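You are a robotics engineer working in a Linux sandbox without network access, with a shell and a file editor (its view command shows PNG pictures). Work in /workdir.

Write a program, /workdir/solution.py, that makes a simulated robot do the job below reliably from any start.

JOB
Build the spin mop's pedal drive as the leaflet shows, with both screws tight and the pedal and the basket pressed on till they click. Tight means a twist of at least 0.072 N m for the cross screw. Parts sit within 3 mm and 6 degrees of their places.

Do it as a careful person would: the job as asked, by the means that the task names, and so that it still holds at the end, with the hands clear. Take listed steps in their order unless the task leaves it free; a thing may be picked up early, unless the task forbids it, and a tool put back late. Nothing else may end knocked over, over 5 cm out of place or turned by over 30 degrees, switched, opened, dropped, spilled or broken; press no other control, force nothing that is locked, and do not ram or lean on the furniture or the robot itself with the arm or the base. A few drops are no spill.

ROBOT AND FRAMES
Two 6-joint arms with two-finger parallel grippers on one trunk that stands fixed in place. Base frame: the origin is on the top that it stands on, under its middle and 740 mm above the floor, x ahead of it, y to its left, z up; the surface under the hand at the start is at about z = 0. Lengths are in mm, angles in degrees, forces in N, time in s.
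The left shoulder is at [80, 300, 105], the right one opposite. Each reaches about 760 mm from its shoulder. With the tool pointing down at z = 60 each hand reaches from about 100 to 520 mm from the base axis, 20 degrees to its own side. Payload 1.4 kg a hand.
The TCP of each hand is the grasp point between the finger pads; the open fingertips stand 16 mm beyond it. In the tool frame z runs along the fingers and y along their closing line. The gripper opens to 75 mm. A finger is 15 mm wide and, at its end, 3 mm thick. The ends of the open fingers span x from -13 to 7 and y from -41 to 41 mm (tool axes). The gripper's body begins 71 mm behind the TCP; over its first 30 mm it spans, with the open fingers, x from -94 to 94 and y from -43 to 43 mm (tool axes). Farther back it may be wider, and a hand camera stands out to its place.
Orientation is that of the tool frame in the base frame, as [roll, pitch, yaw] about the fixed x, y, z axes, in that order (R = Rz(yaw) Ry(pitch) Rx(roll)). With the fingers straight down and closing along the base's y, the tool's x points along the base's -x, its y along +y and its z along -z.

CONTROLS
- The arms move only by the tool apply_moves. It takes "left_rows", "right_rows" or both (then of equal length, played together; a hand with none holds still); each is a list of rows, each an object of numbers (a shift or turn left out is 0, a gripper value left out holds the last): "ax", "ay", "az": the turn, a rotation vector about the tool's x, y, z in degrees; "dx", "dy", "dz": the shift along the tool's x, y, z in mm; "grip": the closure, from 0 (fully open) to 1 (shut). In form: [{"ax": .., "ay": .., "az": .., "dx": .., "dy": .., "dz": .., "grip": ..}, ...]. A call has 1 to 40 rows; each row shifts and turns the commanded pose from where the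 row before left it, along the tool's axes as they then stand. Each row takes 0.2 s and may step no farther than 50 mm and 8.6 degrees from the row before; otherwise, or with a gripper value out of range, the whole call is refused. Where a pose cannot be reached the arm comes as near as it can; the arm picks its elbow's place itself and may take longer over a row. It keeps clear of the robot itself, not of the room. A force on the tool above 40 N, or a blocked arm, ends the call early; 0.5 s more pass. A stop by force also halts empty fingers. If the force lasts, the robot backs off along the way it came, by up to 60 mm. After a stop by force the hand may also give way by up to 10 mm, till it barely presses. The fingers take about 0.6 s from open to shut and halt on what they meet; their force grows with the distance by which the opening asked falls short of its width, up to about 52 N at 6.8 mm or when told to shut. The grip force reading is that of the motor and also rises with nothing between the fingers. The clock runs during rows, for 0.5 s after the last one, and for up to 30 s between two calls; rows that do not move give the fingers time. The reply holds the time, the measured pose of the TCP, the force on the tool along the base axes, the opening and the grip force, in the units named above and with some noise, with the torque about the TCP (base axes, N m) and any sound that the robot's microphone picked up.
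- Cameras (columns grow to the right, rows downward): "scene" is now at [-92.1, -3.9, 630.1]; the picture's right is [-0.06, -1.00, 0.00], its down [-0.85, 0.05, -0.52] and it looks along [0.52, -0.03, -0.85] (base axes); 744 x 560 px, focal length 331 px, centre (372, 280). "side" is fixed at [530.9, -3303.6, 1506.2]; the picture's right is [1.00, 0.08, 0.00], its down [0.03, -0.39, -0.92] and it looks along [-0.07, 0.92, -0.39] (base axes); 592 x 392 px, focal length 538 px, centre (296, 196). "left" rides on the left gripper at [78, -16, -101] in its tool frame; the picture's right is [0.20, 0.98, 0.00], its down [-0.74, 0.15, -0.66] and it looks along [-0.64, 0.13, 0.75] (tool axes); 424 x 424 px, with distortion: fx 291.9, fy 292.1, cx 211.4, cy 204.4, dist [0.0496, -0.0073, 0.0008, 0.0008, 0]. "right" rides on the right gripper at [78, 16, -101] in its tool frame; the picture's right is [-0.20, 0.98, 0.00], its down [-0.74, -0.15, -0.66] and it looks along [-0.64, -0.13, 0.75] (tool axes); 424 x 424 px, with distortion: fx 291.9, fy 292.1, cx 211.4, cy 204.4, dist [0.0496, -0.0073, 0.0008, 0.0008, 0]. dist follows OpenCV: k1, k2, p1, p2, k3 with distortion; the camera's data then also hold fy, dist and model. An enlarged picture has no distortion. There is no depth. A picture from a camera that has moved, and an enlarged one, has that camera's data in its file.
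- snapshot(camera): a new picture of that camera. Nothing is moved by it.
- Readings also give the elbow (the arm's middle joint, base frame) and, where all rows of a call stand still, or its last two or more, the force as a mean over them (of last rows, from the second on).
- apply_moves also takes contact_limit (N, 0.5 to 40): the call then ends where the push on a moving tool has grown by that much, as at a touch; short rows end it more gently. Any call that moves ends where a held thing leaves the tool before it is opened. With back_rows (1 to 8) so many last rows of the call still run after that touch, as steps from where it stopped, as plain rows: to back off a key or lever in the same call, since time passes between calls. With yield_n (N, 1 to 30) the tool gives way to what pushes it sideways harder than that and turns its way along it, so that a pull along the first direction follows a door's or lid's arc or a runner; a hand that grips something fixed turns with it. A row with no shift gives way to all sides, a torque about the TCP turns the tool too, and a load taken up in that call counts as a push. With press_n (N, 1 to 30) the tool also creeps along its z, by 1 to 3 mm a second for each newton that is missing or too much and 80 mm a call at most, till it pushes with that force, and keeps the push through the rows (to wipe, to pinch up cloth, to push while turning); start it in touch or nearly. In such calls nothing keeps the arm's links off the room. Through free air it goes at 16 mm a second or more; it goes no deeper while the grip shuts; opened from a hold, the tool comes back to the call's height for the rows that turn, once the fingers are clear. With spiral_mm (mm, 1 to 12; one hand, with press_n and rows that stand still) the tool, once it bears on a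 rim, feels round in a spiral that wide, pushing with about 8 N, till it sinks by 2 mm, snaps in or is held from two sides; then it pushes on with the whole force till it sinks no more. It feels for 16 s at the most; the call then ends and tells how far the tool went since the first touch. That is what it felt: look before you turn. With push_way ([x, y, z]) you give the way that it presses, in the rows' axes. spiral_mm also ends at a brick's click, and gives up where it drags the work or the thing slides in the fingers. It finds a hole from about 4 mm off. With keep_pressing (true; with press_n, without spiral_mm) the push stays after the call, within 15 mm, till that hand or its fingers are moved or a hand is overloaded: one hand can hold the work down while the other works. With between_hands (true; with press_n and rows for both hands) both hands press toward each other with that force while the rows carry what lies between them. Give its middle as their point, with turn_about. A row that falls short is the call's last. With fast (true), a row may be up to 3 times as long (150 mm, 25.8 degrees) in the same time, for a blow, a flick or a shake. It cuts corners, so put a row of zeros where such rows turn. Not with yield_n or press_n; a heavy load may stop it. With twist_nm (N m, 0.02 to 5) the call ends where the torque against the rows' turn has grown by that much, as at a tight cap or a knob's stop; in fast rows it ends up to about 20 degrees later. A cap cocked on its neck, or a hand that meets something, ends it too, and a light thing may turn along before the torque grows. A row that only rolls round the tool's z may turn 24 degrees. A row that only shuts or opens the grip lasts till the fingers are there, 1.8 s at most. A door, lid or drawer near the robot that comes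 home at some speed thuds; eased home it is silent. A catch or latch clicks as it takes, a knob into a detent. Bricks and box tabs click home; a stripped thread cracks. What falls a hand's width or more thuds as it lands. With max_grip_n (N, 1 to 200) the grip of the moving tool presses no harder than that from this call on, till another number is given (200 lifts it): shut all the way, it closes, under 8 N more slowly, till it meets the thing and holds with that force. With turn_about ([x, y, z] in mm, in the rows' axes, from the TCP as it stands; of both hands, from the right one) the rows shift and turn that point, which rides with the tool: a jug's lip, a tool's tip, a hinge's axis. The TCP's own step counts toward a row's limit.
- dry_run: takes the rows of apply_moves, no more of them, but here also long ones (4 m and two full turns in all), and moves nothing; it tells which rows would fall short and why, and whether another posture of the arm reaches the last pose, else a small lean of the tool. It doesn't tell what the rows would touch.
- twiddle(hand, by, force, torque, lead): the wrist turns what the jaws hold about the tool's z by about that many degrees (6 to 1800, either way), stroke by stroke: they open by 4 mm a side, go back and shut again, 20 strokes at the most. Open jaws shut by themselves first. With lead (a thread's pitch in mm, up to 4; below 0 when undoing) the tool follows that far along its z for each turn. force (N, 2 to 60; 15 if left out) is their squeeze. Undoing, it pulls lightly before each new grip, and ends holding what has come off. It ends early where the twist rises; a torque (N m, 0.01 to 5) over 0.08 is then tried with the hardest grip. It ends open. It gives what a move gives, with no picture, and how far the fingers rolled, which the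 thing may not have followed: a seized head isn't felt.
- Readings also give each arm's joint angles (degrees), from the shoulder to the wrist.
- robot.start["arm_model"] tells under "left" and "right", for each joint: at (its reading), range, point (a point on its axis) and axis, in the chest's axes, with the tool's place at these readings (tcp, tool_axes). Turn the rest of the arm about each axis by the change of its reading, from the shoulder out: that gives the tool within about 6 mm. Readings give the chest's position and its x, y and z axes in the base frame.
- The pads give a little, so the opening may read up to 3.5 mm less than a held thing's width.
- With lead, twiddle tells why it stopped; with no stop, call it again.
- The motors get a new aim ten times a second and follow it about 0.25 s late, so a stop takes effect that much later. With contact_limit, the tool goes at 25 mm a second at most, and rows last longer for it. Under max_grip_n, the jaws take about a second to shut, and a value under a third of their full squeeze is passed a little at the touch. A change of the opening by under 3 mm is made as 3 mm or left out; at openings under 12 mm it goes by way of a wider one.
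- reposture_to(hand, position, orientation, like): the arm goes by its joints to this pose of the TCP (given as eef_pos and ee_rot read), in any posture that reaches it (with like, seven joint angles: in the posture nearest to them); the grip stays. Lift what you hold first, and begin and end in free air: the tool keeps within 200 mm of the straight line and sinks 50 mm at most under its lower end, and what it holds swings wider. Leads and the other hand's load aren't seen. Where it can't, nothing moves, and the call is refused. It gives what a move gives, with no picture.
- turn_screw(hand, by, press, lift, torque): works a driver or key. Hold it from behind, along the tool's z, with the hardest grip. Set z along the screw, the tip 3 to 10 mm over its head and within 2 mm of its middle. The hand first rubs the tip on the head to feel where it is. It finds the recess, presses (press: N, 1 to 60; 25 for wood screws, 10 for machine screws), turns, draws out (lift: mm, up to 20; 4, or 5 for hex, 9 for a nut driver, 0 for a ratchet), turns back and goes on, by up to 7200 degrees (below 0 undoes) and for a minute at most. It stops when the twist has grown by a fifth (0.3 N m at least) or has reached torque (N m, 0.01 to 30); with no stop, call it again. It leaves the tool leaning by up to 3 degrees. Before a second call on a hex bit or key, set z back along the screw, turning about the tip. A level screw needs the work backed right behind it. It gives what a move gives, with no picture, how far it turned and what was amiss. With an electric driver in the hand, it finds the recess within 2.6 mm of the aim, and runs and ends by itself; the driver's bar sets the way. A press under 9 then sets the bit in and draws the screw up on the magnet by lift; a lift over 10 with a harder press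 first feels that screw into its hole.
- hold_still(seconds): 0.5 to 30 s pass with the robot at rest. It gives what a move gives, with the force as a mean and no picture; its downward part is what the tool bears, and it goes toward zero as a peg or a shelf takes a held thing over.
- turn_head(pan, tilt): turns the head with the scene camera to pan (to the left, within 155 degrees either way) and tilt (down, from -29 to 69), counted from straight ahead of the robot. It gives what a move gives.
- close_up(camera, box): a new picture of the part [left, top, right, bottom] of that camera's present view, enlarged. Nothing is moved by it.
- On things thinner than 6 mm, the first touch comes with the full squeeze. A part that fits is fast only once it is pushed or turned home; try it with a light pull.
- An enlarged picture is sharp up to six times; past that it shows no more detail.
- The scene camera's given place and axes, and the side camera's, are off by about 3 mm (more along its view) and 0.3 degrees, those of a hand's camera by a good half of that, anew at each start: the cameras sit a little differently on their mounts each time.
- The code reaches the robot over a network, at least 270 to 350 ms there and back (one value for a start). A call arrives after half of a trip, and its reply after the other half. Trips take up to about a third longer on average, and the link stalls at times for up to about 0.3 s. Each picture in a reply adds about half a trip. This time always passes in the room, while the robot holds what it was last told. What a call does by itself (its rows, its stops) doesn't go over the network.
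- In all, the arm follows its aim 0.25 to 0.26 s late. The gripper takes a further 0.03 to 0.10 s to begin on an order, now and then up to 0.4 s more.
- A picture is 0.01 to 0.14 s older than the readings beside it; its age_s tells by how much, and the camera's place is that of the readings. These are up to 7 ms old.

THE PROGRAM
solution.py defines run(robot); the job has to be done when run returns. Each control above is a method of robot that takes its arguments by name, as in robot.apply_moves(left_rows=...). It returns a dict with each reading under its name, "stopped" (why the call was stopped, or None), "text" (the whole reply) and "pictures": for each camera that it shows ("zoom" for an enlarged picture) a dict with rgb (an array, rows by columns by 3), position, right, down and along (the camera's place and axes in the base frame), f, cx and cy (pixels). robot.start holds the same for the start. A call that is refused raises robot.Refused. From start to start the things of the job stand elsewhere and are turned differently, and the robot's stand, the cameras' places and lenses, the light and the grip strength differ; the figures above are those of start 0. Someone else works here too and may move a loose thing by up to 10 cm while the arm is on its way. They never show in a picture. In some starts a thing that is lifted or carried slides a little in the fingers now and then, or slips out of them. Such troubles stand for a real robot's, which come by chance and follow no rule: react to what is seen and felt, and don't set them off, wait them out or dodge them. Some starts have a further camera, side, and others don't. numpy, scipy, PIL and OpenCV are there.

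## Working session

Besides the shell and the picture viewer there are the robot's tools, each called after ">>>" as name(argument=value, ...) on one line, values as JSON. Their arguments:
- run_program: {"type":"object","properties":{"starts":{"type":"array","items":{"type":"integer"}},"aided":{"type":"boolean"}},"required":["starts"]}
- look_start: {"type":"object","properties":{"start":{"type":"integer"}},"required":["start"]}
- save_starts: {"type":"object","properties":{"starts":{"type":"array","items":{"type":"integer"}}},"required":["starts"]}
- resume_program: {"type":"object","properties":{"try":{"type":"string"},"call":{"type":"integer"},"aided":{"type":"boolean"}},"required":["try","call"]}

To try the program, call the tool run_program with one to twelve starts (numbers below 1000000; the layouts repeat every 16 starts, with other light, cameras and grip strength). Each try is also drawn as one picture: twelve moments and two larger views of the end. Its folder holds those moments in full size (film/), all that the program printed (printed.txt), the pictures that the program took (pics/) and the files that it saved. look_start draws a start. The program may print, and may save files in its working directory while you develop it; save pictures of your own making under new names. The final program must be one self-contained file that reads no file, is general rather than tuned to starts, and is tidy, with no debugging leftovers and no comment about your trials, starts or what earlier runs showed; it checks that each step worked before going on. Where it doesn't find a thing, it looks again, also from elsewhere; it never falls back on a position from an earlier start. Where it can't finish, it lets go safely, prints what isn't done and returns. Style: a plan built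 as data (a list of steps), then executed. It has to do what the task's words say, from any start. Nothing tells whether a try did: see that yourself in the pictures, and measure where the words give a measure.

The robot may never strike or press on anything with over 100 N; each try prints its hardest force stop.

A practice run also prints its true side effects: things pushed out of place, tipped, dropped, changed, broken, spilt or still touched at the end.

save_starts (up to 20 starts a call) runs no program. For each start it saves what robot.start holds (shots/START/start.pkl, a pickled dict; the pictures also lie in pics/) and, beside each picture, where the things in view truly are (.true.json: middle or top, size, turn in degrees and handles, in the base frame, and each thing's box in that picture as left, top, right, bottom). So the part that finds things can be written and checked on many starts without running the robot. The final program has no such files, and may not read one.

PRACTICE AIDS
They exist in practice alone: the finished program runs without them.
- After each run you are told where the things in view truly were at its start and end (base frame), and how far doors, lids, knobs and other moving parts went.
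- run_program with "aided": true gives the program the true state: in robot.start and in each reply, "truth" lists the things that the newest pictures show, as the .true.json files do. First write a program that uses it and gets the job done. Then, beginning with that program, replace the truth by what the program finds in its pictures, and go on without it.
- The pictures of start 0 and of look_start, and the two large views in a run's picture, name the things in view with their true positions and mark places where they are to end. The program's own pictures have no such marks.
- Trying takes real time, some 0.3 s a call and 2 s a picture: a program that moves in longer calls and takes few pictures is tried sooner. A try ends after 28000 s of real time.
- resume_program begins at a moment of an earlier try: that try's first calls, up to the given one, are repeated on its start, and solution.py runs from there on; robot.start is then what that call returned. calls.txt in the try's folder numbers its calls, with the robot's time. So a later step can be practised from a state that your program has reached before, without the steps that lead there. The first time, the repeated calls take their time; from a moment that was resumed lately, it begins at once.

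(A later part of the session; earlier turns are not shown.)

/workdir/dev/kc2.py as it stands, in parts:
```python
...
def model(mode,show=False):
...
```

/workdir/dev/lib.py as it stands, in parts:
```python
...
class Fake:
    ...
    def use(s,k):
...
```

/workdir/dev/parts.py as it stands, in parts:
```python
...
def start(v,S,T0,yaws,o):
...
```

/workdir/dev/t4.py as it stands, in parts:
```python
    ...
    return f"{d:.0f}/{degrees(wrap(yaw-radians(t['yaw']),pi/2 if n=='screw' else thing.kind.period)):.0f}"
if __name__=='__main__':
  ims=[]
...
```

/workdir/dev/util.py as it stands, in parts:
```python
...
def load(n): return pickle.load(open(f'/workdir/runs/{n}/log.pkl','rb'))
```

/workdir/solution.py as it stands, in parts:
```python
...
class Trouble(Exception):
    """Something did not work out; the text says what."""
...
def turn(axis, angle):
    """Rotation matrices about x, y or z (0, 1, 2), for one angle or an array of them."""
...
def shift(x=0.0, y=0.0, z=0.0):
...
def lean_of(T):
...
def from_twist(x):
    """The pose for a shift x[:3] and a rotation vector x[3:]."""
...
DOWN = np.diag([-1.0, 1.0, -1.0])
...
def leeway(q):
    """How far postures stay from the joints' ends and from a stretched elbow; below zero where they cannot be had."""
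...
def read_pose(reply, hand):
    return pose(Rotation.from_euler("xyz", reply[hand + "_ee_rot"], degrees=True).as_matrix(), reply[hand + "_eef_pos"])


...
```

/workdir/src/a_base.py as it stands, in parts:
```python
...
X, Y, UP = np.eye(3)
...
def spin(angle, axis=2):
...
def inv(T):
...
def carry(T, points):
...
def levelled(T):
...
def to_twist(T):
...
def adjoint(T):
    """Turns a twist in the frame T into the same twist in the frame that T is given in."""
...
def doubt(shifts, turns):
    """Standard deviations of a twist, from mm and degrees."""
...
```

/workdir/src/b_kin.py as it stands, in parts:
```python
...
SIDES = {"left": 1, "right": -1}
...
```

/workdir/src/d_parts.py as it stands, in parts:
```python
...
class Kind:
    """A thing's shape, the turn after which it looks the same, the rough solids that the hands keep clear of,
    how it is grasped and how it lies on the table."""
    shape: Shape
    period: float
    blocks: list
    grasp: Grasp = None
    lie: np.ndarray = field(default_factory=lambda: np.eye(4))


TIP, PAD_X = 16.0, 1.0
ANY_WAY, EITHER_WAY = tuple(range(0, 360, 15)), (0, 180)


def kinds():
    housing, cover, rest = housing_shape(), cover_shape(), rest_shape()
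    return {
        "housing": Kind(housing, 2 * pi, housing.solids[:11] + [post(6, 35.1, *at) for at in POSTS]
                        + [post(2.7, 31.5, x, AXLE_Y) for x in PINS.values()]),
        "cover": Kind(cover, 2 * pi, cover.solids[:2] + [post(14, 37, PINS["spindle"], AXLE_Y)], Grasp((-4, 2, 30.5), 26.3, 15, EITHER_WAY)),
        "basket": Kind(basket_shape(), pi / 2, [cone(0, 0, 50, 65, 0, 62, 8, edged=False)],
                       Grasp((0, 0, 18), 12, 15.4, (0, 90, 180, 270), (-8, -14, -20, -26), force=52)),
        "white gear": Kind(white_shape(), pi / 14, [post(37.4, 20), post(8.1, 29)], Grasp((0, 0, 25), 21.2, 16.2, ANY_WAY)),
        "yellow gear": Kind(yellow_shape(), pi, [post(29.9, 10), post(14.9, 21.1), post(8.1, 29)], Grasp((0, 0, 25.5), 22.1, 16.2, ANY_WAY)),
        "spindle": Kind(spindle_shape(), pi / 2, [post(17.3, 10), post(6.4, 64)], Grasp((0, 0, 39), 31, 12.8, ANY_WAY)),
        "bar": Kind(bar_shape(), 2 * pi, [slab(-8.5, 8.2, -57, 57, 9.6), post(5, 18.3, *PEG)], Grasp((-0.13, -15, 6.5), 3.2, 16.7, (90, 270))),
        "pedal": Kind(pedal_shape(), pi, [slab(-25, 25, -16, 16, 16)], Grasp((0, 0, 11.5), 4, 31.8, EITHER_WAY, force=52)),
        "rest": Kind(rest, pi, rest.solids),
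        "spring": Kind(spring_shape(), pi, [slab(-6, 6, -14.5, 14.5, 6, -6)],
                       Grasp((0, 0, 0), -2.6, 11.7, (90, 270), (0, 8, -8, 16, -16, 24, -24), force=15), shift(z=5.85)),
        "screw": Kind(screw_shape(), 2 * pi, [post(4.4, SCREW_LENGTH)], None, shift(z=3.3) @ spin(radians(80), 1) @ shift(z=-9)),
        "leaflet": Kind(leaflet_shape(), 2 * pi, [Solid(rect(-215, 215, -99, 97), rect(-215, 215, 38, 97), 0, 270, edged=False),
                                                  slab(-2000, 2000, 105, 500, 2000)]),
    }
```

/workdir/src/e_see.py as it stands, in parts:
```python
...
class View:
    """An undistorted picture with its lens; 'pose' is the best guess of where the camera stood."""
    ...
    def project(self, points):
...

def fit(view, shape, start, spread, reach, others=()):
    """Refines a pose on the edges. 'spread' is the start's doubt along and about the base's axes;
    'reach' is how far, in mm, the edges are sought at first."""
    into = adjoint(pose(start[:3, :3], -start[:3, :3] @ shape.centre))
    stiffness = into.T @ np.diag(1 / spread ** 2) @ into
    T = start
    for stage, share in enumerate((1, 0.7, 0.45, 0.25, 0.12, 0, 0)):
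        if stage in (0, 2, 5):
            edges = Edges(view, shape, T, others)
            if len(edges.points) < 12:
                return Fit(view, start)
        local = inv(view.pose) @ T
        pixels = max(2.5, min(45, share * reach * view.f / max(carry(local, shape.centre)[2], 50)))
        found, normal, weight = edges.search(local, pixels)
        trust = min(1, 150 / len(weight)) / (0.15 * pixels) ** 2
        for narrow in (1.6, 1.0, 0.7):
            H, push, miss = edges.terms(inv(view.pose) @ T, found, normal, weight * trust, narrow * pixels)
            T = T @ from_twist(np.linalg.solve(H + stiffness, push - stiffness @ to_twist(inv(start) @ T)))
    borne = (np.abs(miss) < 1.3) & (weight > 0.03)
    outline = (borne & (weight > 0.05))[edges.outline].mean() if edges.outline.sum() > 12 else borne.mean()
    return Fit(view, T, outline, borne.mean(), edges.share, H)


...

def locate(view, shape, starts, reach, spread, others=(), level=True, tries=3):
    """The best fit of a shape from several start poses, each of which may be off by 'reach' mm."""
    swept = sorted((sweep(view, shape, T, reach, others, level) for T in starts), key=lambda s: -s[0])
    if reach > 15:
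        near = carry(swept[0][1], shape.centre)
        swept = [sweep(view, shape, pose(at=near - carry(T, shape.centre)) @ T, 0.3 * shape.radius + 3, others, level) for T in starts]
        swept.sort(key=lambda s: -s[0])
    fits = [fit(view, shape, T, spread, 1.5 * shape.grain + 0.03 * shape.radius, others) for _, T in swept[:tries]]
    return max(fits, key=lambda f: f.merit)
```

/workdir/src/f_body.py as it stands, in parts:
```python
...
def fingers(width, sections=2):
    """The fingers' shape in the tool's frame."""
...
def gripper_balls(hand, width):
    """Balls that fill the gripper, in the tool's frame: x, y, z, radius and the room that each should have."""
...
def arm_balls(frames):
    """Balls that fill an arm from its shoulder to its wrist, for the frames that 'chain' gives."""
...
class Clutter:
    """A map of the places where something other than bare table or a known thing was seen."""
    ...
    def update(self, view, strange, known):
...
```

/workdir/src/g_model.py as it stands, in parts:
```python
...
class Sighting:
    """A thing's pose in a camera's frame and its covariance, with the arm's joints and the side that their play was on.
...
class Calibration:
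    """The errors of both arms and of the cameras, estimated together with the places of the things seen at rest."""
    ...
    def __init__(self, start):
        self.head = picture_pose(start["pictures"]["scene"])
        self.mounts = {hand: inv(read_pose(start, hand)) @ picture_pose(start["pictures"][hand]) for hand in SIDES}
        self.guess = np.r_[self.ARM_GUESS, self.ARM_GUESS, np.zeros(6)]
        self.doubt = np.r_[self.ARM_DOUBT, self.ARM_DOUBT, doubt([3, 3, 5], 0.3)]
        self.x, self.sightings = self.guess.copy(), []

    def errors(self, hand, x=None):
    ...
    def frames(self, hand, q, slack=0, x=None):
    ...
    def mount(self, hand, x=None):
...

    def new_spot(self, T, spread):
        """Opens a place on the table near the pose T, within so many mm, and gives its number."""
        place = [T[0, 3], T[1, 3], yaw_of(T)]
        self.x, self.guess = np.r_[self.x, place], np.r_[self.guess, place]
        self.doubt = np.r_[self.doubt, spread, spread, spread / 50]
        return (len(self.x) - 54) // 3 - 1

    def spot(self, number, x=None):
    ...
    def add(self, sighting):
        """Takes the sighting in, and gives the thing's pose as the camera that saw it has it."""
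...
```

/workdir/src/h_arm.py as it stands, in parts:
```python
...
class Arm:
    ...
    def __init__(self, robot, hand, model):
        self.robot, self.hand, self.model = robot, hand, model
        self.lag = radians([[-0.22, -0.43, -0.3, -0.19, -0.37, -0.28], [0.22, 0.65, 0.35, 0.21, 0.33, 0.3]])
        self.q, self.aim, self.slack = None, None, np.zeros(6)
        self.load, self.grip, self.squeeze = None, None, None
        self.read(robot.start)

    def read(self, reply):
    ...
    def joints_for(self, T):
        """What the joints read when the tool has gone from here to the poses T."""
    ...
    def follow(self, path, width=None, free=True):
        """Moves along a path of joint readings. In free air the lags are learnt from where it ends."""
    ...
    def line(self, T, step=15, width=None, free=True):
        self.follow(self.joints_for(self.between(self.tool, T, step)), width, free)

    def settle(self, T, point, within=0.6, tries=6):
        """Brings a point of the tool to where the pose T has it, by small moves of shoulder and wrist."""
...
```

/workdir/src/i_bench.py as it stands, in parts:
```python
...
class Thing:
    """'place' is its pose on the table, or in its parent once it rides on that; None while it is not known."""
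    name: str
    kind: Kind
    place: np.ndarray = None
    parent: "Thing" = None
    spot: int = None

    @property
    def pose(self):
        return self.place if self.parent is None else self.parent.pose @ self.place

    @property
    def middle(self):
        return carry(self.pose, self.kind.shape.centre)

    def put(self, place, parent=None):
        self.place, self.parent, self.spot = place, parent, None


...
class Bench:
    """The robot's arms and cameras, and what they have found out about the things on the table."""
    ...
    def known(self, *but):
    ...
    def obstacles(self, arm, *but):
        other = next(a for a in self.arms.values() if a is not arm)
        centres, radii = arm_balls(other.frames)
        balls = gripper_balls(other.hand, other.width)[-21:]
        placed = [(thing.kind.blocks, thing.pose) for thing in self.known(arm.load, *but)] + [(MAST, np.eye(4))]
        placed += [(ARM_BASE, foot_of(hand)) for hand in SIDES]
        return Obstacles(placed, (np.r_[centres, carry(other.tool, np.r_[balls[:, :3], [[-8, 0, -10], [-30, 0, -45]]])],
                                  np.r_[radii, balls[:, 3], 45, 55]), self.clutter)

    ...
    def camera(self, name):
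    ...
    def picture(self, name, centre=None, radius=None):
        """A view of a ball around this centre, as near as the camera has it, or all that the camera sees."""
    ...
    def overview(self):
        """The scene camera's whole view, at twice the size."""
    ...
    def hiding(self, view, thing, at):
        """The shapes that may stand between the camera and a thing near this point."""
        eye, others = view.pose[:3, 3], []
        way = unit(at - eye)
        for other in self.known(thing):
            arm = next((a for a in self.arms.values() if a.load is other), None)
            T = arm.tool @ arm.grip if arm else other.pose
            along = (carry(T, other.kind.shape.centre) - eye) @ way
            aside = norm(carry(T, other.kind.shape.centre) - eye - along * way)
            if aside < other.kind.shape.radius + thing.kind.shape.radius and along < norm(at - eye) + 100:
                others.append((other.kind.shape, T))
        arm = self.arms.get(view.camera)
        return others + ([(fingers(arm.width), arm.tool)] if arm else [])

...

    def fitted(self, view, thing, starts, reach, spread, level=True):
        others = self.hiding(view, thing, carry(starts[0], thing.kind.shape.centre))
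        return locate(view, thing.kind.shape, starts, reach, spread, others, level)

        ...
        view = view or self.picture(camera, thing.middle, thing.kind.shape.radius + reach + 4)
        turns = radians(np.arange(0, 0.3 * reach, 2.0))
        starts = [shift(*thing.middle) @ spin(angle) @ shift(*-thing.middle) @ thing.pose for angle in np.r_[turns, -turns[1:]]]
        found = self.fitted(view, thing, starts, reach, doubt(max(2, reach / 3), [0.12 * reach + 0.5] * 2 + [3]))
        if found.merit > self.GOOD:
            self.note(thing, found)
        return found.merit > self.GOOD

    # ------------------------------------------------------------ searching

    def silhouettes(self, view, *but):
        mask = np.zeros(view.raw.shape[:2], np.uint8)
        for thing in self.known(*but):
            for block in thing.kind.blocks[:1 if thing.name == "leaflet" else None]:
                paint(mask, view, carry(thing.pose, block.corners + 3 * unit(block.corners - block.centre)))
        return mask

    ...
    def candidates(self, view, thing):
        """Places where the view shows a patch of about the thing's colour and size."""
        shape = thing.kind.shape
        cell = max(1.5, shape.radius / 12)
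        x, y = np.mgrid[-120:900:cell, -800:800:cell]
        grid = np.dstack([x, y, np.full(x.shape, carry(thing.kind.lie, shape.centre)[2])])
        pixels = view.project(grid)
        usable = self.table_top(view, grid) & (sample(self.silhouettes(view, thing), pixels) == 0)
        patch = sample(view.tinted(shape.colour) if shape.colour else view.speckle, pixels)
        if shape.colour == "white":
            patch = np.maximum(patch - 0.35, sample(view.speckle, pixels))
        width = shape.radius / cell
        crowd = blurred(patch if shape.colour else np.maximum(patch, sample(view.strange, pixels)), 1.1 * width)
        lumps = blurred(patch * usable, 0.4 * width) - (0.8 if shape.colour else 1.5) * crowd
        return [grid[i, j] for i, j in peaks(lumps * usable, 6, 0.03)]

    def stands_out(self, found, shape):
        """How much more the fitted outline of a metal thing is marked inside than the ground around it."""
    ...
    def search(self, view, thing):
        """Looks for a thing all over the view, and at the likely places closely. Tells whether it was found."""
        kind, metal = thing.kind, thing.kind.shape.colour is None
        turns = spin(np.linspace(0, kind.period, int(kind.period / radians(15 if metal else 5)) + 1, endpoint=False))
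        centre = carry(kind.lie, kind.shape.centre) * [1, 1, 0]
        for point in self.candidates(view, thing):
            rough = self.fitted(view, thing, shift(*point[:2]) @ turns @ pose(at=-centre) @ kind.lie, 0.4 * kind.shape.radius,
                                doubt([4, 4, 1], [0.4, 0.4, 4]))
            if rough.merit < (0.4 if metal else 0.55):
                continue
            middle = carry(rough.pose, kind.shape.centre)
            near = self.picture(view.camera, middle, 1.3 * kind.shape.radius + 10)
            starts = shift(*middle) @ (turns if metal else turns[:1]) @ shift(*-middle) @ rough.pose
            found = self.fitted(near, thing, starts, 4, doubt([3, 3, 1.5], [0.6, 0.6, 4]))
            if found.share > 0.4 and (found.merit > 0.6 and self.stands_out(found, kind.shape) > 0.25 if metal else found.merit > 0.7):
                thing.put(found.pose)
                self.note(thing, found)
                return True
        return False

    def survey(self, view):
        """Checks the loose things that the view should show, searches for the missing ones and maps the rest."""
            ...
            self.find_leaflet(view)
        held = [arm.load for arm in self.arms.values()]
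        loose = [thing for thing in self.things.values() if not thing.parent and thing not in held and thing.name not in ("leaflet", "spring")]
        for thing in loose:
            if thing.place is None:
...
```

View /workdir/pics/a.png

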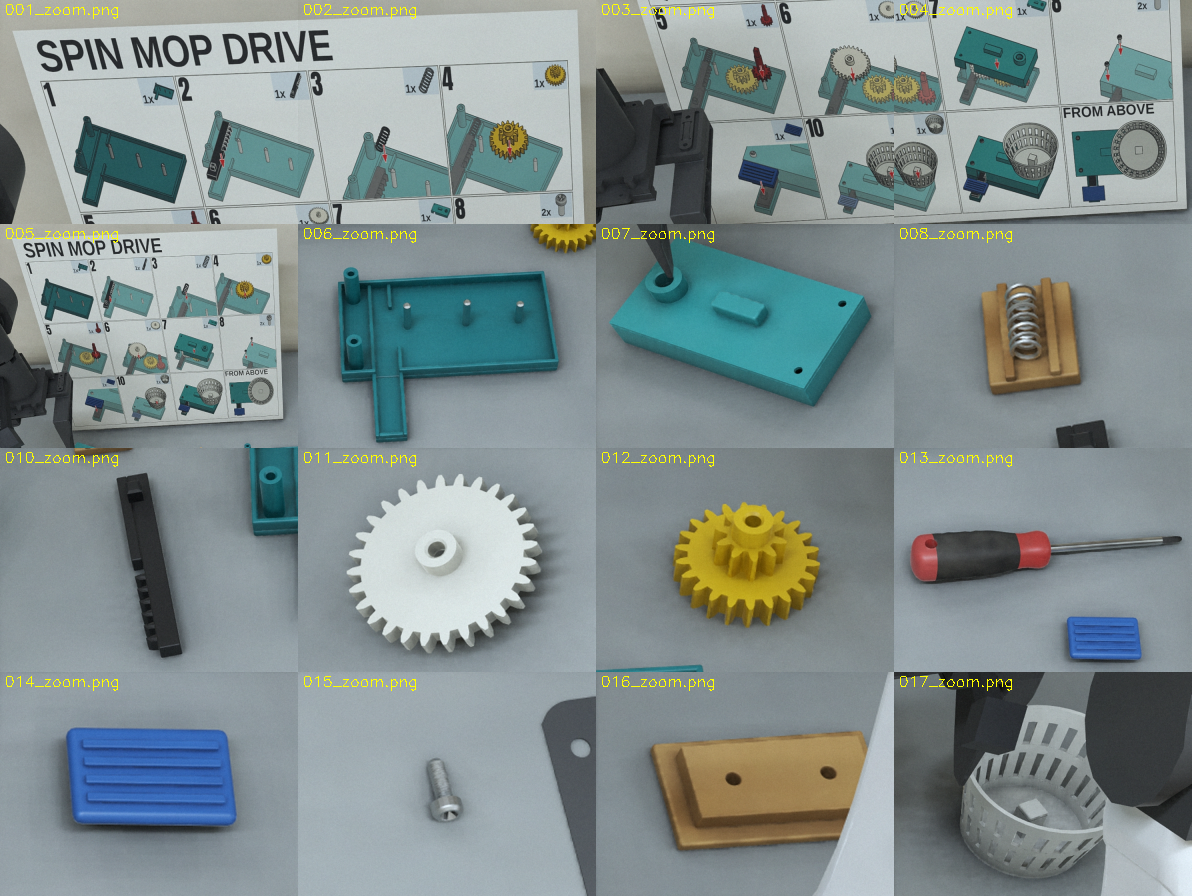

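```bash
cd /workdir && python3 - <<'E'
import re
def sub(f,a,b,n=1):
    s=open(f).read(); assert a in s,(f,a); open(f,'w').write(s.replace(a,b) if n==0 else s.replace(a,b,n))
# --- fits with a doubt in other axes
sub('src/e_see.py','''def fit(view, shape, start, spread, reach, others=()):
    """Refines a pose on the edges. 'spread' is the start's doubt along and about the base's axes;
    'reach' is how far, in mm, the edges are sought at first."""
    into = adjoint(pose(start[:3, :3], -start[:3, :3] @ shape.centre))
''','''def fit(view, shape, start, spread, reach, others=(), axes=np.eye(3)):
    """Refines a pose on the edges. 'spread' is the start's doubt along and about the axes;
    'reach' is how far, in mm, the edges are sought at first."""
    into = adjoint(pose(axes.T @ start[:3, :3]) @ pose(at=-shape.centre))
''')
sub('src/e_see.py','def locate(view, shape, starts, reach, spread, others=(), level=True, tries=3):','def locate(view, shape, starts, reach, spread, others=(), axes=np.eye(3), level=True):')
sub('src/e_see.py','''others) for _, T in swept[:tries]]''','''others, axes) for _, T in swept[:3]]''')
sub('src/d_parts.py','''    """A thing's shape, the turn after which it looks the same, the rough solids that the hands keep clear of,
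    how it is grasped and how it lies on the table."""''','''    """A thing's shape, the turn after which it looks the same, the rough solids that the hands keep clear of,
    how it is grasped, how it lies on the table, and into how many turns that look nearly alike its period falls."""''')
sub('src/d_parts.py','''    lie: np.ndarray = field(default_factory=lambda: np.eye(4))
''','''    lie: np.ndarray = field(default_factory=lambda: np.eye(4))
    twins: int = 1

    @cached_property
    def hull(self):
        """Points all over the rough solids."""
        return np.concatenate([np.r_[s.corners, (s.corners + np.roll(s.corners, 1, 0)) / 2] for s in self.blocks])
''')
sub('src/d_parts.py','22.1, 16.2, ANY_WAY)),','22.1, 16.2, ANY_WAY), twins=11),')
sub('src/d_parts.py','31, 12.8, ANY_WAY)),','31, 12.8, ANY_WAY), twins=3),')
sub('src/h_arm.py','self.load, self.grip, self.squeeze = None, None, None','self.load, self.squeeze = None, None')
sub('src/h_arm.py','''    @property
    def tool(self):
        return self.frames[-1]
''','''    @property
    def pose(self):
        return self.frames[-1]
''')
sub('src/h_arm.py','self.tool','self.pose',0)
sub('src/i_bench.py','other.tool','other.pose',0)
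sub('src/i_bench.py','arm.tool)]','arm.pose)]')
sub('src/i_bench.py','''            arm = next((a for a in self.arms.values() if a.load is other), None)
            T = arm.tool @ arm.grip if arm else other.pose
            along = (carry(T, other.kind.shape.centre) - eye) @ way
            aside = norm(carry(T, other.kind.shape.centre) - eye - along * way)
''','''            along = (other.middle - eye) @ way
            aside = norm(other.middle - eye - along * way)
''')
sub('src/i_bench.py','others.append((other.kind.shape, T))','others.append((other.kind.shape, other.pose))')
sub('src/i_bench.py',"""or in its parent once it rides on that; None""","""or in its parent (a thing or a hand) while it rides on that; None""")
sub('src/i_bench.py','parent: "Thing" = None','parent: object = None')
s=open('src/i_bench.py').read()
a=s.index('    def fitted(self'); b=s.index('    # ------------------------------------------------------------ searching')
s=s[:a]+'''    def fitted(self, view, thing, starts, reach, spread):
        held = isinstance(thing.parent, Arm)
        others = self.hiding(view, thing, carry(starts[0], thing.kind.shape.centre))
        axes = thing.parent.pose[:3, :3] if thing.parent else np.eye(3)
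        return locate(view, thing.kind.shape, starts, reach, spread, others, axes, level=not held)

    def best_twin(self, thing, found):
        """The best of the fits that are whole teeth apart."""
        kind, others = thing.kind, self.hiding(found.view, thing, carry(found.pose, thing.kind.shape.centre))
        twins = [fit(found.view, kind.shape, found.pose @ spin(k * kind.period / kind.twins), doubt(0.3, 0.5), 0, others)
                 for k in range(1, kind.twins)]
        return max([found] + twins, key=lambda f: f.edges)

    def note(self, thing, found):
        """Takes in a fit of a thing that rests on the table."""
        frame = levelled(found.pose @ inv(thing.kind.lie))
        if thing.spot is None or np.abs(to_twist(inv(self.model.spot(thing.spot)) @ frame) * [1, 1, 0, 0, 0, 50]).max() > self.error(found.view.camera):
            thing.spot = self.model.new_spot(frame, 20)
        shape, eye = thing.kind.shape, inv(found.local)[:3, 3]
        depth = (eye - shape.centre) * 0.1 / shape.radius
        flaws = np.diag(np.r_[[0.1] * 3, [0.1 / shape.radius] * 3] ** 2) + np.pad(np.outer(depth, depth), (0, 3))
        covariance = np.linalg.inv(found.information + np.diag(doubt(100, 60) ** -2)) + flaws
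        arm = self.arms.get(found.view.camera)
        q, slack = (arm.q, arm.slack) if arm else (np.zeros(6), np.zeros(6))
        thing.place = self.model.add(Sighting(found.view.camera, q, slack, found.local, covariance, thing.spot, thing.kind.lie))
        found.view.pose = self.camera(found.view.camera)
        for other in self.known(thing):
            if other.spot is not None:
                other.place = self.model.spot(other.spot) @ other.kind.lie

    def error(self, camera):
        """How far off, in mm, a thing may seem to this camera, by how well it is calibrated."""
        postures = len({tuple(s.q.round(1)) for s in self.model.sightings if s.camera == camera})
        return 5 if camera == "scene" else (45, 22, 14, 10, 7)[min(postures, 4)]

    def sight(self, camera, thing, reach=8, view=None):
        """Looks at a thing where it should rest on the table. Tells whether it is there."""
        view = view or self.picture(camera, thing.middle, thing.kind.shape.radius + reach + 4)
        spread = doubt(max(2, reach / 3), [0.12 * reach + 0.5] * 2 + [3])
        found = self.fitted(view, thing, thing.turned(UP, 0.25 * reach), reach, spread)
        if self.GOOD / 2 < found.merit < 0.85:
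            found = max(found, self.fitted(view, thing, [found.pose], 2, spread), key=lambda f: f.merit)
        if found.merit > self.GOOD:
            self.note(thing, self.best_twin(thing, found))
        return found.merit > self.GOOD

    def sight_rider(self, view, thing, starts, reach, spread):
        """Looks at a thing that is held or lies on another one, and takes over its pose there. Gives the fit's merit."""
        found = self.fitted(view, thing, starts, reach, spread)
        if found.merit > self.GOOD:
            thing.place = inv(thing.parent.pose) @ found.pose
        return found.merit

    def find_mount(self, arm):
        """Finds where the hand's camera sits, from how it sees the fingers."""
        view = self.picture(arm.hand, arm.pose[:3, 3], arm.width / 2 + 22)
        found = locate(view, fingers(arm.width), [arm.pose], 6, doubt(3, 0.1), level=False)
        if found.outline > 0.3:
            self.model.add_mount(arm.hand, inv(found.local)[:3, 3])

'''+s[b:]
s=s.replace('''    def put(self, place, parent=None):''','''    def turned(self, axis, most, step=2.0):
        """Its pose, and those turned about an axis through its middle by up to 'most' degrees either way."""
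        angles = radians(np.arange(0, most + 0.1, step))
        turns = pose(Rotation.from_rotvec(np.outer(np.r_[angles, -angles[1:]], axis)).as_matrix())
        return pose(at=self.middle) @ turns @ pose(at=-self.middle) @ self.pose

    def put(self, place, parent=None):''')
s=s.replace('''        if shape.colour == "white":
''','''        if thing.name == "basket":
''')
s=s.replace('''found.merit > 0.6 and self.stands_out(found, kind.shape) > 0.25 if metal else found.merit > 0.7):
                thing.put(found.pose)
                self.note(thing, found)''','''found.merit > 0.7 and (not metal or self.stands_out(found, kind.shape) > 0.4)):
                thing.put(found.pose)
                self.note(thing, self.best_twin(thing, found))''')
s=s.replace('''        held = [arm.load for arm in self.arms.values()]
        loose = [thing for thing in self.things.values() if not thing.parent and thing not in held and thing.name not in ("leaflet", "spring")]
''','''        loose = [thing for thing in self.things.values() if not thing.parent and thing.name not in ("leaflet", "spring")]
''')
open('src/i_bench.py','w').write(s)
sub('src/g_model.py','''        self.x, self.sightings = self.guess.copy(), []
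''','''        self.x, self.sightings, self.eyes = self.guess.copy(), [], {hand: [] for hand in SIDES}
''')
sub('src/g_model.py','''    def new_spot(''','''    def add_mount(self, hand, eye):
        """Takes in a measurement of where a hand's camera sits on its tool."""
        self.eyes[hand].append(eye)
        self.mounts[hand][:3, 3] = np.median(self.eyes[hand], axis=0)

    def new_spot(''')
E
cd dev && python t4.py 16 17 18 19 20 21 22 23 2>&1 | cut -c1-900
```

```text
16 16 s
 | leafle 9/0 1.00 | housin 1/-1 0.91 z0.98(1.00) | cover 1/0 0.98 z0.99(0.97) | basket 2/-3 0.18 0.84 z0.87(0.70) | white  0/0 0.90 z0.90(1.00) | yellow 1/-0 0.94 z0.87(1.00) | spindl 2/-1 0.89 z0.86(1.00) | bar 1/-0 0.48 0.96 z0.94(1.00) | pedal MISSING -1.00 | rest 1/-0 0.63 z0.63(1.00) 0.93 z0.92(1.00) | screw  2/-35 z0.63(0.19) z0.92(0.89) | screw  MISSING z0.62(0.20) z0.69(-0.33) z0.56(-0.45) z0.61(-0.30) z0.85(-0.04) z0.80(-0.12) z0.60(0.30) z0.68(-0.28) z0.59(-0.37) z0.43(-0.65) z0.55(-0.56) z0.58(-0.69)
17 17 s
 | leafle ? 1.00 | housin 3/-0 0.53 0.92 z0.97(1.00) | cover 5/-1 0.98 z0.95(0.94) | basket 2/0 0.83 z0.85(1.00) | white  MISSING 0.11 0.09 0.09 0.11 0.08 0.11 -1.00 0.16 0.11 0.15 0.08 0.08 0.16 | yellow 2/-1 0.93 z0.87(1.00) | spindl 1/-1 0.86 z0.89(1.00) | bar MISSING 0.44 0.73 z0.62(0.63) 0.57 z0.31(0.39) 0.21 0.67 z0.38(0.57) 0.55 z0.23(0.12) -1.00 0.62 z0.29(0.10) 0.44 | pedal 4/-0 0.89 z0.78(1.00) | rest 4/-0 0.61 z0.63(1.00) 0.59 z0.63(1.00) 0.89 z0.85(1.00) | screw  1/34 z0.90(0.77) | screw  3/34 z0.91(0.78)
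18 18 s
 | leafle 9/0 1.00 | housin 2/-0 0.91 z0.97(1.00) | cover 3/-0 0.98 z0.97(1.00) | basket 2/0 0.15 0.17 0.27 0.74 z0.72(0.50) | white  3/-0 0.81 z0.84(1.00) | yellow 2/0 0.92 z0.41(0.64) 0.34 0.32 0.14 -1.00 0.92 z0.89(0.77) | spindl 3/0 0.92 z0.81(1.00) | bar 3/-0 0.46 0.89 z0.94(1.00) | pedal 2/-0 0.87 z0.68(0.92) -1.00 0.88 z0.79(1.00) | rest 2/-0 0.70 z0.36(0.77) 0.60 z0.42(1.00) 0.95 z0.90(1.00) | screw  1/-35 z0.54(0.02) z0.67(0.43) z0.87(0.80) | screw  3/-34 z0.49(-0.01) z0.66(0.44) z0.45(-0.37) z0.46(-0.24) z0.49(-0.11) z0.31(-0.11) z0.89(0.75)
19 16 s
 | leafle 9/-1 0.98 | housin 5/-0 0.89 z0.97(1.00) | cover 4/-0 0.99 z0.98(0.83) | basket MISSING 0.19 0.20 0.27 0.17 0.12 0.12 -1.00 0.26 0.14 0.12 | white  5/0 0.88 z0.83(1.00) | yellow 6/-0 0.93 z0.87(1.00) | spindl 6/0 0.26 0.35 -1.00 0.90 z0.91(1.00) | bar 5/-0 0.44 0.92 z0.94(1.00) | pedal 6/-0 0.81 z0.84(1.00) | rest 472/85 0.71 z0.71(0.73) | screw  6/-34 z0.75(0.56) | screw  5/-34 z0.63(0.42) z0.89(0.81)
20 13 s
 | leafle 16/1 0.98 | housin 3/1 0.47 0.87 z0.96(1.00) | cover 3/0 0.98 z0.92(1.00) | basket 4/1 0.30 0.91 z0.80(1.00) | white  2/-0 0.78 z0.86(1.00) | yellow 3/1 0.90 z0.84(1.00) | spindl 4/0 0.91 z0.90(1.00) | bar 3/0 0.86 z0.86(1.00) | pedal 5/0 0.75 z0.83(1.00) | rest 3/0 0.67 z0.64(1.00) 0.74 z0.62(1.00) 0.83 z0.84(1.00) | screw  3/35 z0.85(0.72) | screw  3/32 z0.77(0.66)
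21 15 s
 | leafle 5/0 1.00 | housin 2/-0 0.95 z0.98(1.00) | cover 1/0 0.94 z0.95(0.99) | basket 3/24 0.14 0.13 0.29 0.27 0.16 0.12 -1.00 0.29 0.91 z0.77(0.48) | white  2/0 0.89 z0.87(1.00) | yellow 1/0 0.93 z0.85(1.00) | spindl 3/0 0.90 z0.90(0.74) | bar 1/0 0.48 0.86 z0.92(1.00) | pedal 4/1 0.90 z0.75(1.00) | rest 1/0 0.60 z0.59(1.00) 0.60 z0.59(0.97) 0.95 z0.92(1.00) | screw  2/34 z0.89(0.87) | screw  38/-43 z0.71(0.46)
22 18 s
 | leafle 7/-1 1.00 | housin 2/0 0.45 0.93 z0.98(1.00) | cover 1/0 0.99 z0.99(1.00) | basket MISSING 0.10 0.19 0.25 0.31 -1.00 0.25 0.09 0.12 0.27 | white  1/-0 0.87 z0.87(1.00) | yellow 2/-0 0.91 z0.85(0.85) | spindl 2/-0 0.30 0.29 -1.00 0.86 z0.82(0.90) | bar 2/-0 0.38 0.95 z0.92(1.00) | pedal 3/-0 0.88 z0.81(0.54) | rest 1/0 0.96 z0.89(1.00) | screw  2/35 z0.91(0.78) | screw  2/34 z0.59(0.37) z0.50(-0.63) z0.33(-0.11) z0.75(0.14) z0.50(-0.39) z0.64(-0.12) z0.90(0.65)
23 13 s
 | leafle 9/-4 0.92 | housin 3/0 0.91 z0.98(1.00) | cover 2/-0 0.94 z0.94(0.74) | basket 4/2 0.11 0.83 z0.78(0.89) | white  2/-0 0.91 z0.87(1.00) | yellow 2/-0 0.94 z0.81(1.00) | spindl 3/0 0.92 z0.82(1.00) | bar 2/0 0.45 0.92 z0.93(1.00) | pedal 4/-0 0.81 z0.89(1.00) | rest 3/-1 0.61 z0.49(1.00) 0.61 z0.62(1.00) 0.95 z0.94(1.00) | screw  3/-34 z0.84(0.80) | screw  96/-27 z0.65(0.50) z0.78(-0.07) z0.30(0.00) z0.71(0.48)
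```

```bash
cd /workdir && python3 - <<'E'
def sub(f,a,b,n=1):
    s=open(f).read(); assert a in s,(f,a); open(f,'w').write(s.replace(a,b) if n==0 else s.replace(a,b,n))
sub('src/i_bench.py','''(found.merit > 0.7 and (not metal or self.stands_out(found, kind.shape) > 0.4)):''','''found.merit > 0.7 and found.merit + (self.stands_out(found, kind.shape) if metal else 0.5) > 1.25:''')
E
cat > src/j_move.py <<'E'
# ---------------------------------------------------------------- finding ways for the arms

def strain(q):
    """How ill postures suit fine work; infinite where they cannot be had."""
    margin = degrees(leeway(q))
    return np.where(margin > 2.5, 12 / np.maximum(margin, 1) + (q[..., 4] / 0.7) ** 2 + (q[..., 5] / 2.5) ** 2, np.inf)


class Mover(Bench):
    """Takes the hands from place to place, clear of everything."""

    def __init__(self, robot):
        super().__init__(robot)
        self.dice = np.random.default_rng(0)

    def room(self, arm, obstacles, q, width, load=None):
        """The least room, beyond what it needs, that any part of the arm and of its load has in these postures."""
        frames, balls = self.model.frames(arm.hand, q), gripper_balls(arm.hand, width)
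        if load:
            balls = np.r_[balls, np.pad(carry(load.place, load.kind.hull), ((0, 0), (0, 2)))]
        centres, radii = arm_balls(frames)
        points = np.concatenate([carry(frames[-1], balls[:, :3]), centres[..., 3:, :]], -2)
        return obstacles.room(points, np.r_[balls[:, 3] + balls[:, 4], radii[3:] + 12]).min(-1)

    def threaded(self, arm, postures):
        """A path through these postures, in steps that start and end gently."""
        dense = np.concatenate([np.linspace(a, b, 25)[1:] for a, b in zip(postures, postures[1:])])
        dense = gaussian_filter1d(np.r_[[postures[0]] * 4, dense, [postures[-1]] * 4], 1.0, axis=0, mode="nearest")
        poses = self.model.frames(arm.hand, dense)[-1]
        steps = to_twist(inv(poses[:-1]) @ poses[1:])
        way = np.r_[0, np.cumsum(np.maximum(norm(steps[:, :3], axis=1) / 44, norm(steps[:, 3:], axis=1) / radians(7.5)))]
        speeds = next(v for v in (np.minimum(1, np.minimum(np.arange(n) + 1, n - np.arange(n)) / 4) for n in count(1)) if v.sum() >= way[-1])
        return np.array([np.interp(np.cumsum(speeds) / speeds.sum() * way[-1], way, joint) for joint in dense.T]).T

    def way_to(self, arm, goal, width):
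        """The lowest path to a posture that keeps a margin, which shrinks near its ends; None if every path is blocked."""
        obstacles, margin = self.obstacles(arm), 12 + self.error(arm.hand)
        ends = np.array([arm.q, goal])
        end_room = self.room(arm, obstacles, ends, width, arm.load)
        end_places = self.model.frames(arm.hand, ends)[-1][:, :3, 3]
        lifts = [ends - radians([0, angle, 0, -angle / 3, 0, 0]) for angle in (0, 7, 14, 24)]
        tucks = [lifts[2] + share * (FOLDED - lifts[2]) * [0, 1, 1, 1, 1, 0] for share in (0.35, 0.7, 1)]
        choices = [[ends[0], *vias, ends[1]] for vias in lifts] + [[ends[0], lifts[2][0], *vias, lifts[2][1], ends[1]] for vias in tucks]
        choices += [[ends[0], *vias, ends[1]] for vias in tucks]
        best, most = None, -margin
        for postures in choices:
            path = self.threaded(arm, postures)
            if leeway(path).min() < 0:
                continue
            dense = np.r_[path, (path + np.r_[[arm.q], path[:-1]]) / 2]
            away = norm(self.model.frames(arm.hand, dense)[-1][:, None, :3, 3] - end_places, axis=2)
            spare = (self.room(arm, obstacles, dense, width, arm.load) - np.minimum(margin, (end_room + 0.15 * away - 1).min(1))).min()
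            if spare >= 0:
                return path
            if spare > most and spare > -0.5 * margin:
                best, most = path, spare
        return best

    def travel(self, arm, goal, width=None):
        """Takes the arm to a posture, after the other one has made way."""
        for other in self.arms.values():
            if other is not arm and np.abs(other.q - FOLDED)[1:4].max() > 0.2:
                self.park(other)
        path = self.way_to(arm, goal, max(arm.width, width or 0))
        if path is None:
            raise Trouble(f"the {arm.hand} hand has no free way")
        arm.follow(path, width)

    def park(self, arm, swing=0.0):
        goal = FOLDED + [swing, 0, 0, 0, 0, 0]
        if np.abs(arm.q - goal).max() > 0.03:
            path = self.way_to(arm, goal, arm.width)
            if path is None:
                raise Trouble(f"the {arm.hand} arm cannot be folded up")
            arm.follow(path)

    def vantage(self, arm, point, distances, novelty=0.0):
        """A posture from which the hand's camera looks at the point; 'novelty' favours those that differ from earlier ones."""
        n = 600
        out = point - self.model.foot(arm.hand)[:3, 3]
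        heading, pitch, roll = (radians(self.dice.uniform(*span, n)) for span in ((-75, 75), (12, 52), (-45, 45)))
        looks = turn(2, np.arctan2(out[1], out[0]) + heading - pi / 2) @ turn(0, pi + pitch) @ turn(2, roll)
        tools = pose(looks, point) @ shift(z=-self.dice.uniform(*distances, n)) @ inv(self.model.mount(arm.hand))
        q = arm.joints_for(tools)
        q = q[(strain(q) < 3) & (lean_of(tools @ pose(DOWN)) < radians(40))]
        q = q[self.room(arm, self.obstacles(arm), q, arm.width, arm.load) > 12 + self.error(arm.hand)] if len(q) else q
        if not len(q):
            raise Trouble(f"the {arm.hand} hand finds no place to look from")
        earlier = np.array([s.q for s in self.model.sightings if s.camera == arm.hand] or [arm.q])
        return q[np.argmin(strain(q) - novelty * norm((q[:, None] - earlier) * [1, 1.5, 1.5, 1.5, 1.5, 0.7], axis=2).min(1))]

    def acquaint(self, arm):
        """Calibrates an arm by looking at the larger things from several postures."""
        foot = self.model.foot(arm.hand)[:3, 3]
        marks = [thing for thing in self.known() if not thing.parent and thing.kind.shape.colour and thing.kind.shape.radius > 25]
        large = sorted((thing for thing in marks if thing.name in ("housing", "cover")), key=lambda thing: norm(thing.middle - foot))
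        large = [thing for thing in large if norm(thing.middle - foot) < 560] or large[:1]
        for k in range(7):
            if self.error(arm.hand) < 8:
                return
            target = large[k % len(large)]
            self.travel(arm, self.vantage(arm, target.middle, (210, 300), novelty=4.0 * (k > 0)), 30)
            self.find_mount(arm)
            view = self.picture(arm.hand)
            if self.sight(arm.hand, target, self.error(arm.hand), view):
                for thing in marks:
                    if thing is not target and norm(view.project(thing.middle) - view.centre) < 0.36 * view.size[0]:
                        self.sight(arm.hand, thing, 12, view)
        raise Trouble(f"the {arm.hand} hand's camera does not make out the housing")

    def take_stock(self):
        """Surveys the table from the head, with the arms swung aside for as long as something is missing."""
        for swing in (0, 40, -35):
            for arm in self.arms.values():
                self.park(arm, radians(swing) * SIDES[arm.hand])
            self.survey(self.overview())
            if all(thing.place is not None for thing in self.things.values() if thing.name != "spring"):
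                break
        for arm in self.arms.values():
            self.park(arm)
E
cat > dev/hook.py <<'E'
# ---------------------------------------------------------------- DEV HOOK
import pickle as _pk, time as _time, base64 as _b64, zlib as _zl, traceback as _tb
np.set_printoptions(precision=2, suppress=True, linewidth=200)
class _Dev:
    n = 0; t = 0; fits = []; calls = []; states = {}; log = None; truth = []; last_pic = None
def say(*a):
    if _Dev.log is None: _Dev.log = open('log.txt', 'w')
    print(f'[{_Dev.n} {_Dev.t:.0f}s]', *a, file=_Dev.log, flush=True)
class _Spy:
    def __init__(s, robot): s._r, s.start, s.Refused = robot, robot.start, robot.Refused
    def __getattr__(s, name):
        def call(**k):
            r = getattr(s._r, name)(**k); _Dev.n += 1; _Dev.t = r.get('t', _Dev.t)
            if name != 'close_up':
                _Dev.calls.append((_Dev.n, name, {a: b for a, b in k.items() if 'rows' not in a}, {a: b for a, b in r.items() if a not in ('pictures', 'truth')}))
                odd = {a: b for a, b in r.items() if b and a not in ('t', 'text', 'pictures', 'truth') and not a.startswith(('left_', 'right_', 'chest', 'head'))}
                if odd: say('  reply', name, odd)
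            else:
                r['pictures']['zoom']['n'] = _Dev.n
                if 'truth' in r: _Dev.truth.append((_Dev.n, r['truth']))
            return r
        return call
_view_init = View.__init__
def _vi(self, picture, *a, **k):
    _view_init(self, picture, *a, **k); self.n = picture.get('n', -1)
View.__init__ = _vi
_fitted = Bench.fitted
def _f(self, view, thing, starts, reach, spread, *a, **k):
    f = _fitted(self, view, thing, starts, reach, spread, *a, **k)
    if view.size[0] < 800:
        arm = self.arms.get(view.camera)
        _Dev.fits.append(dict(n=view.n, name=thing.name, cam=view.camera, f=view.f, centre=view.centre, pose=view.pose, white=view.white, covers=[c.astype(np.float32) for c in view.covers],
            starts=np.array(starts), reach=reach, spread=spread, found=f.pose, merit=(f.outline, f.edges, f.share), held=isinstance(thing.parent, Arm),
            axes=thing.parent.pose[:3, :3] if thing.parent else np.eye(3), others=[(t.name, t.pose) for t in self.known(thing)], hand=arm and (arm.width, arm.pose)))
        c = thing.kind.shape.centre; d = carry(f.pose, c) - carry(starts[0], c); r = degrees(Rotation.from_matrix(f.pose[:3, :3] @ starts[0][:3, :3].T).as_rotvec())
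        if isinstance(thing.parent, Arm): d, r = d @ thing.parent.pose[:3, :3], r @ thing.parent.pose[:3, :3]
        if view.camera != 'scene' or f.merit > .55: say(f'  fit {view.camera} {thing.name}{" (held)" if isinstance(thing.parent, Arm) else ""} {f.outline:.2f}/{f.edges:.2f} sh{f.share:.2f} d', d.round(1), 'r', r.round(1))
    return f
Bench.fitted = _f
_send = Arm.send
def _s(self, aims, *a, **k):
    ok = _send(self, aims, *a, **k); _Dev.calls[-1][2].update(hand=self.hand, aim=aims[-1], q=self.q, rows=len(aims), tool=self.pose); return ok
Arm.send = _s
def _dump(b, label):
    key = lambda p: None if p is None else ('arm', p.hand) if isinstance(p, Arm) else ('thing', p.name)
    plain = lambda o, *skip: {k: v for k, v in vars(o).items() if k not in skip}
    _Dev.states[label] = _pk.dumps(dict(n=_Dev.n, model=plain(b.model, 'sightings'), sightings=[vars(s) for s in b.model.sightings], clutter=np.packbits(b.clutter.taken),
        arms={h: dict(plain(a, 'robot', 'model', 'load', 'reply'), load=a.load and a.load.name) for h, a in b.arms.items()},
        things={k: dict(plain(t, 'kind', 'parent'), parent=key(t.parent)) for k, t in b.things.items()},
        lenses={k: dict(f=v.f, cx=v.centre[0] + .5, cy=v.centre[1] + .5, size=v.size, white=v.white) for k, v in b.lenses.items()},
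        rest=plain(b, 'robot', 'model', 'clutter', 'arms', 'things', 'lenses')))
    say('=== STATE', label)
def _restore(cls, robot, blob):
    S = _pk.loads(blob); b = cls.__new__(cls); b.robot = robot; _Dev.n = S['n']
    b.model = Calibration.__new__(Calibration); vars(b.model).update(S['model']); b.model.sightings = [Sighting(**s) for s in S['sightings']]
    b.clutter = Clutter(); b.clutter.taken = np.unpackbits(S['clutter'])[:b.clutter.taken.size].reshape(Clutter.SIZE) > 0
    b.clutter.apart = cv2.distanceTransform((~b.clutter.taken).astype(np.uint8), cv2.DIST_L2, 5).clip(0, 250) * Clutter.CELL
    b.lenses = {k: View(dict(v, rgb=np.zeros((*v['size'][::-1], 3), np.uint8)), np.eye(4), v['white']) for k, v in S['lenses'].items()}
    table = kinds(); b.things = {k: Thing(k, table[k.rstrip(' 12')]) for k in S['things']}; b.arms = {}
    for h, a in S['arms'].items():
        arm = b.arms[h] = Arm(robot, h, b.model); vars(arm).update(a); arm.load = b.things.get(a['load'])
    for k, t in S['things'].items():
        vars(b.things[k]).update(t); p = t['parent']; b.things[k].parent = p and (b.arms if p[0] == 'arm' else b.things)[p[1]]
    vars(b).update(S['rest']); return b
def _save():
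    _pk.dump(dict(fits=_Dev.fits, calls=_Dev.calls, states=_Dev.states, truth=_Dev.truth), open('log.pkl', 'wb'))
def _guard(f):
    def run(robot):
        t0 = _time.process_time()
        try: f(_Spy(robot))
        except Exception: say(_tb.format_exc()); print(_tb.format_exc()[-700:])
        say('cpu', _time.process_time() - t0); _save()
    return run
E
cat > dev/build.py <<'E'
"""build.py [dev main file] [try state-label]   (no args: the final program)"""
import sys,glob,pickle,base64,zlib
src='\n\n'.join(open(f).read().strip('\n')+'\n' for f in sorted(glob.glob('/workdir/src/[a-z]_*.py')))
if len(sys.argv)>1:
    src+='\n\n'+open('/workdir/dev/hook.py').read()+'\n_BLOB = None\n'
    if len(sys.argv)>2:
        blob=pickle.load(open(f'/workdir/runs/{sys.argv[2]}/log.pkl','rb'))['states'][sys.argv[3]]
        src+=f"_LABEL = {sys.argv[3]!r}\n_BLOB = _zl.decompress(_b64.b64decode({base64.b64encode(zlib.compress(blob))!r}))\n"
        print('resume at call',pickle.loads(blob)['n'])
    src+=open('/workdir/dev/'+sys.argv[1]).read()+'\nrun = _guard(run)\n'
compile(src,'solution.py','exec'); open('/workdir/solution.py','w').write(src)
E
cat > dev/m1.py <<'E'
def run(robot):
    b=Mover(robot); b.survey(b.overview()); b.take_stock(); _dump(b,'stock')
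    for t in b.things.values(): say(t.name, None if t.place is None else t.middle)
    for arm in b.arms.values():
        b.acquaint(arm); say(arm.hand,'err',degrees(b.model.errors(arm.hand)[:6]),b.model.errors(arm.hand)[6:9],'eyes',np.array(b.model.eyes[arm.hand]).round(1).tolist(),'lag',degrees(arm.lag).tolist())
        h=b.things['housing']
        for k in range(2):
            b.travel(arm,b.vantage(arm,h.middle,(150,200),2)); b.sight(arm.hand,h,8)
            T=shift(1.5,-1,0.5)@arm.pose; pt=np.array([0,0,30.])
            n=_Dev.n; arm.settle(T,pt); say('settle',_Dev.n-n,carry(T,pt)-carry(arm.pose,pt))
    _dump(b,'acquainted')
    for t in b.things.values(): say(t.name, None if t.place is None else t.middle)
E
python dev/build.py m1.py && cat > dev/simtest.py <<'E'
# kinematic dry test: no pictures from the hands
from lib import *
class K(Fake):
    def __init__(s,n):
        super().__init__(n,0); s.state=dict(s.start); s.cmd={h:read_pose(s.start,h) for h in SIDES}; s.rows=0
    def out(s):
        for h in SIDES:
            s.state[h+'_eef_pos']=s.cmd[h][:3,3].tolist(); s.state[h+'_ee_rot']=Rotation.from_matrix(s.cmd[h][:3,:3]).as_euler('xyz',degrees=True).tolist()
        s.state['stopped']=None; return dict(s.state)
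    def reposture_to(s,**k): return s.out()
    def apply_moves(s,left_rows=(),right_rows=(),**k):
        for h,rows in (('left',left_rows),('right',right_rows)):
            for r in rows:
                x=np.array([r[k] for k in ('dx','dy','dz','ax','ay','az')]); assert norm(x[:3])<50 and norm(x[3:])<8.6,x
                s.cmd[h]=s.cmd[h]@from_twist(np.r_[x[:3],radians(x[3:])]); s.rows+=1
                if 'grip' in r: s.state[h+'_width']=75*(1-r['grip'])
        return s.out()
if __name__=='__main__':
    R=K(16); b=Mover(R); b.survey(b.overview()); R.use(1); t=time.time()
    for a in b.arms.values(): b.park(a); print(R.rows,a.pose[:3,3],time.time()-t)
    for a in b.arms.values():
        for k in range(3):
            q=b.vantage(a,b.things['housing'].middle,(210,300),4.*k); b.travel(a,q,30); print(R.rows,degrees(q),a.pose[:3,3],time.time()-t)
E
cd dev && python simtest.py
```

```text
8 [260.31 301.62 201.51] 0.008387327194213867
16 [ 260.31 -301.48  201.51] 0.013362407684326172Traceback (most recent call last):
  File "/workdir/dev/simtest.py", line 23, in <module>
    q=b.vantage(a,b.things['housing'].middle,(210,300),4.*k); b.travel(a,q,30); print(R.rows,degrees(q),a.pose[:3,3],time.time()-t)
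  File "/workdir/src/j_move.py", line 88, in vantage
    raise Trouble(f"the {arm.hand} hand finds no place to look from")
lib.Trouble: the left hand finds no place to look from
```

```bash
cd /workdir && python3 - <<'E'
def sub(f,a,b,n=1):
    s=open(f).read(); assert a in s,(f,a); open(f,'w').write(s.replace(a,b) if n==0 else s.replace(a,b,n))
sub('src/j_move.py','self.obstacles(arm), 12 + self.error(arm.hand)','self.obstacles(arm), self.margin(arm)')
sub('src/j_move.py','> 12 + self.error(arm.hand)]','> self.margin(arm)]')
sub('src/j_move.py','''    def threaded(''','''    def margin(self, arm):
        return 12 + self.error(arm.hand) / 2

    def threaded(''')
sub('src/j_move.py','n = 600','n = 3000')
sub('src/j_move.py','(12, 52)','(12, 62)')
sub('src/j_move.py','''radians(40))]
''','''radians(40))][:300]
''')
E
cd dev && python simtest.py
```

```text
8 [260.31 301.62 201.51] 0.005368471145629883
16 [ 260.31 -301.48  201.51] 0.009864568710327148Traceback (most recent call last):
  File "/workdir/dev/simtest.py", line 23, in <module>
    q=b.vantage(a,b.things['housing'].middle,(210,300),4.*k); b.travel(a,q,30); print(R.rows,degrees(q),a.pose[:3,3],time.time()-t)
  File "/workdir/src/j_move.py", line 91, in vantage
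    raise Trouble(f"the {arm.hand} hand finds no place to look from")
lib.Trouble: the left hand finds no place to look from
```

```bash
cd /workdir/dev && cat > t5.py <<'E'
from simtest import *
R=K(16); b=Mover(R); b.survey(b.overview()); R.use(1)
for a in b.arms.values(): b.park(a)
arm=b.arms['left']; point=b.things['housing'].middle; n=3000; self=b; distances=(210,300)
out = point - self.model.foot(arm.hand)[:3, 3]
heading, pitch, roll = (radians(self.dice.uniform(*span, n)) for span in ((-75, 75), (12, 62), (-45, 45)))
looks = turn(2, np.arctan2(out[1], out[0]) + heading - pi / 2) @ turn(0, pi + pitch) @ turn(2, roll)
tools = pose(looks, point) @ shift(z=-self.dice.uniform(*distances, n)) @ inv(self.model.mount(arm.hand))
q = arm.joints_for(tools); print(point,(leeway(q)>0).sum(),(strain(q)<3).sum(), np.percentile(degrees(lean_of(tools@pose(DOWN))),[0,10,50]))
ok=(strain(q)<3)&(lean_of(tools @ pose(DOWN)) < radians(40)); print(ok.sum(), np.percentile(tools[ok,2,3],[0,50,100]))
r=self.room(arm, self.obstacles(arm), q[ok], arm.width); print(np.percentile(r,[0,50,90,100]))
ob=self.obstacles(arm); k=np.argmax(r); fr=b.model.frames('left',q[ok][k]); c,rad=arm_balls(fr); print(c,ob.room(c,rad))
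E
python t5.py
```

```text
[405.68 -63.41  17.55] 364 43 [50.5  56.49 75.79]Traceback (most recent call last):
  File "/workdir/dev/t5.py", line 10, in <module>
    ok=(strain(q)<3)&(lean_of(tools @ pose(DOWN)) < radians(40)); print(ok.sum(), np.percentile(tools[ok,2,3],[0,50,100]))
                                                                                  ~~~~~~~~~~~~~^^^^^^^^^^^^^^^^^^^^^^^^^^
    return _quantile_unchecked(
        a, q, axis, out, overwrite_input, method, keepdims, weights)
    return _ureduce(a,
                    func=_quantile_ureduce_func,
    ...<5 lines>...
                    overwrite_input=overwrite_input,
                    method=method)
    r = func(a, **kwargs)
    result = _quantile(arr,
                       quantiles=q,
    ...<2 lines>...
                       out=out,
                       weights=wgt)
    slices_having_nans = np.isnan(arr[-1, ...])
                                  ~~~^^^^^^^^^
IndexError: index -1 is out of bounds for axis 0 with size 0
```

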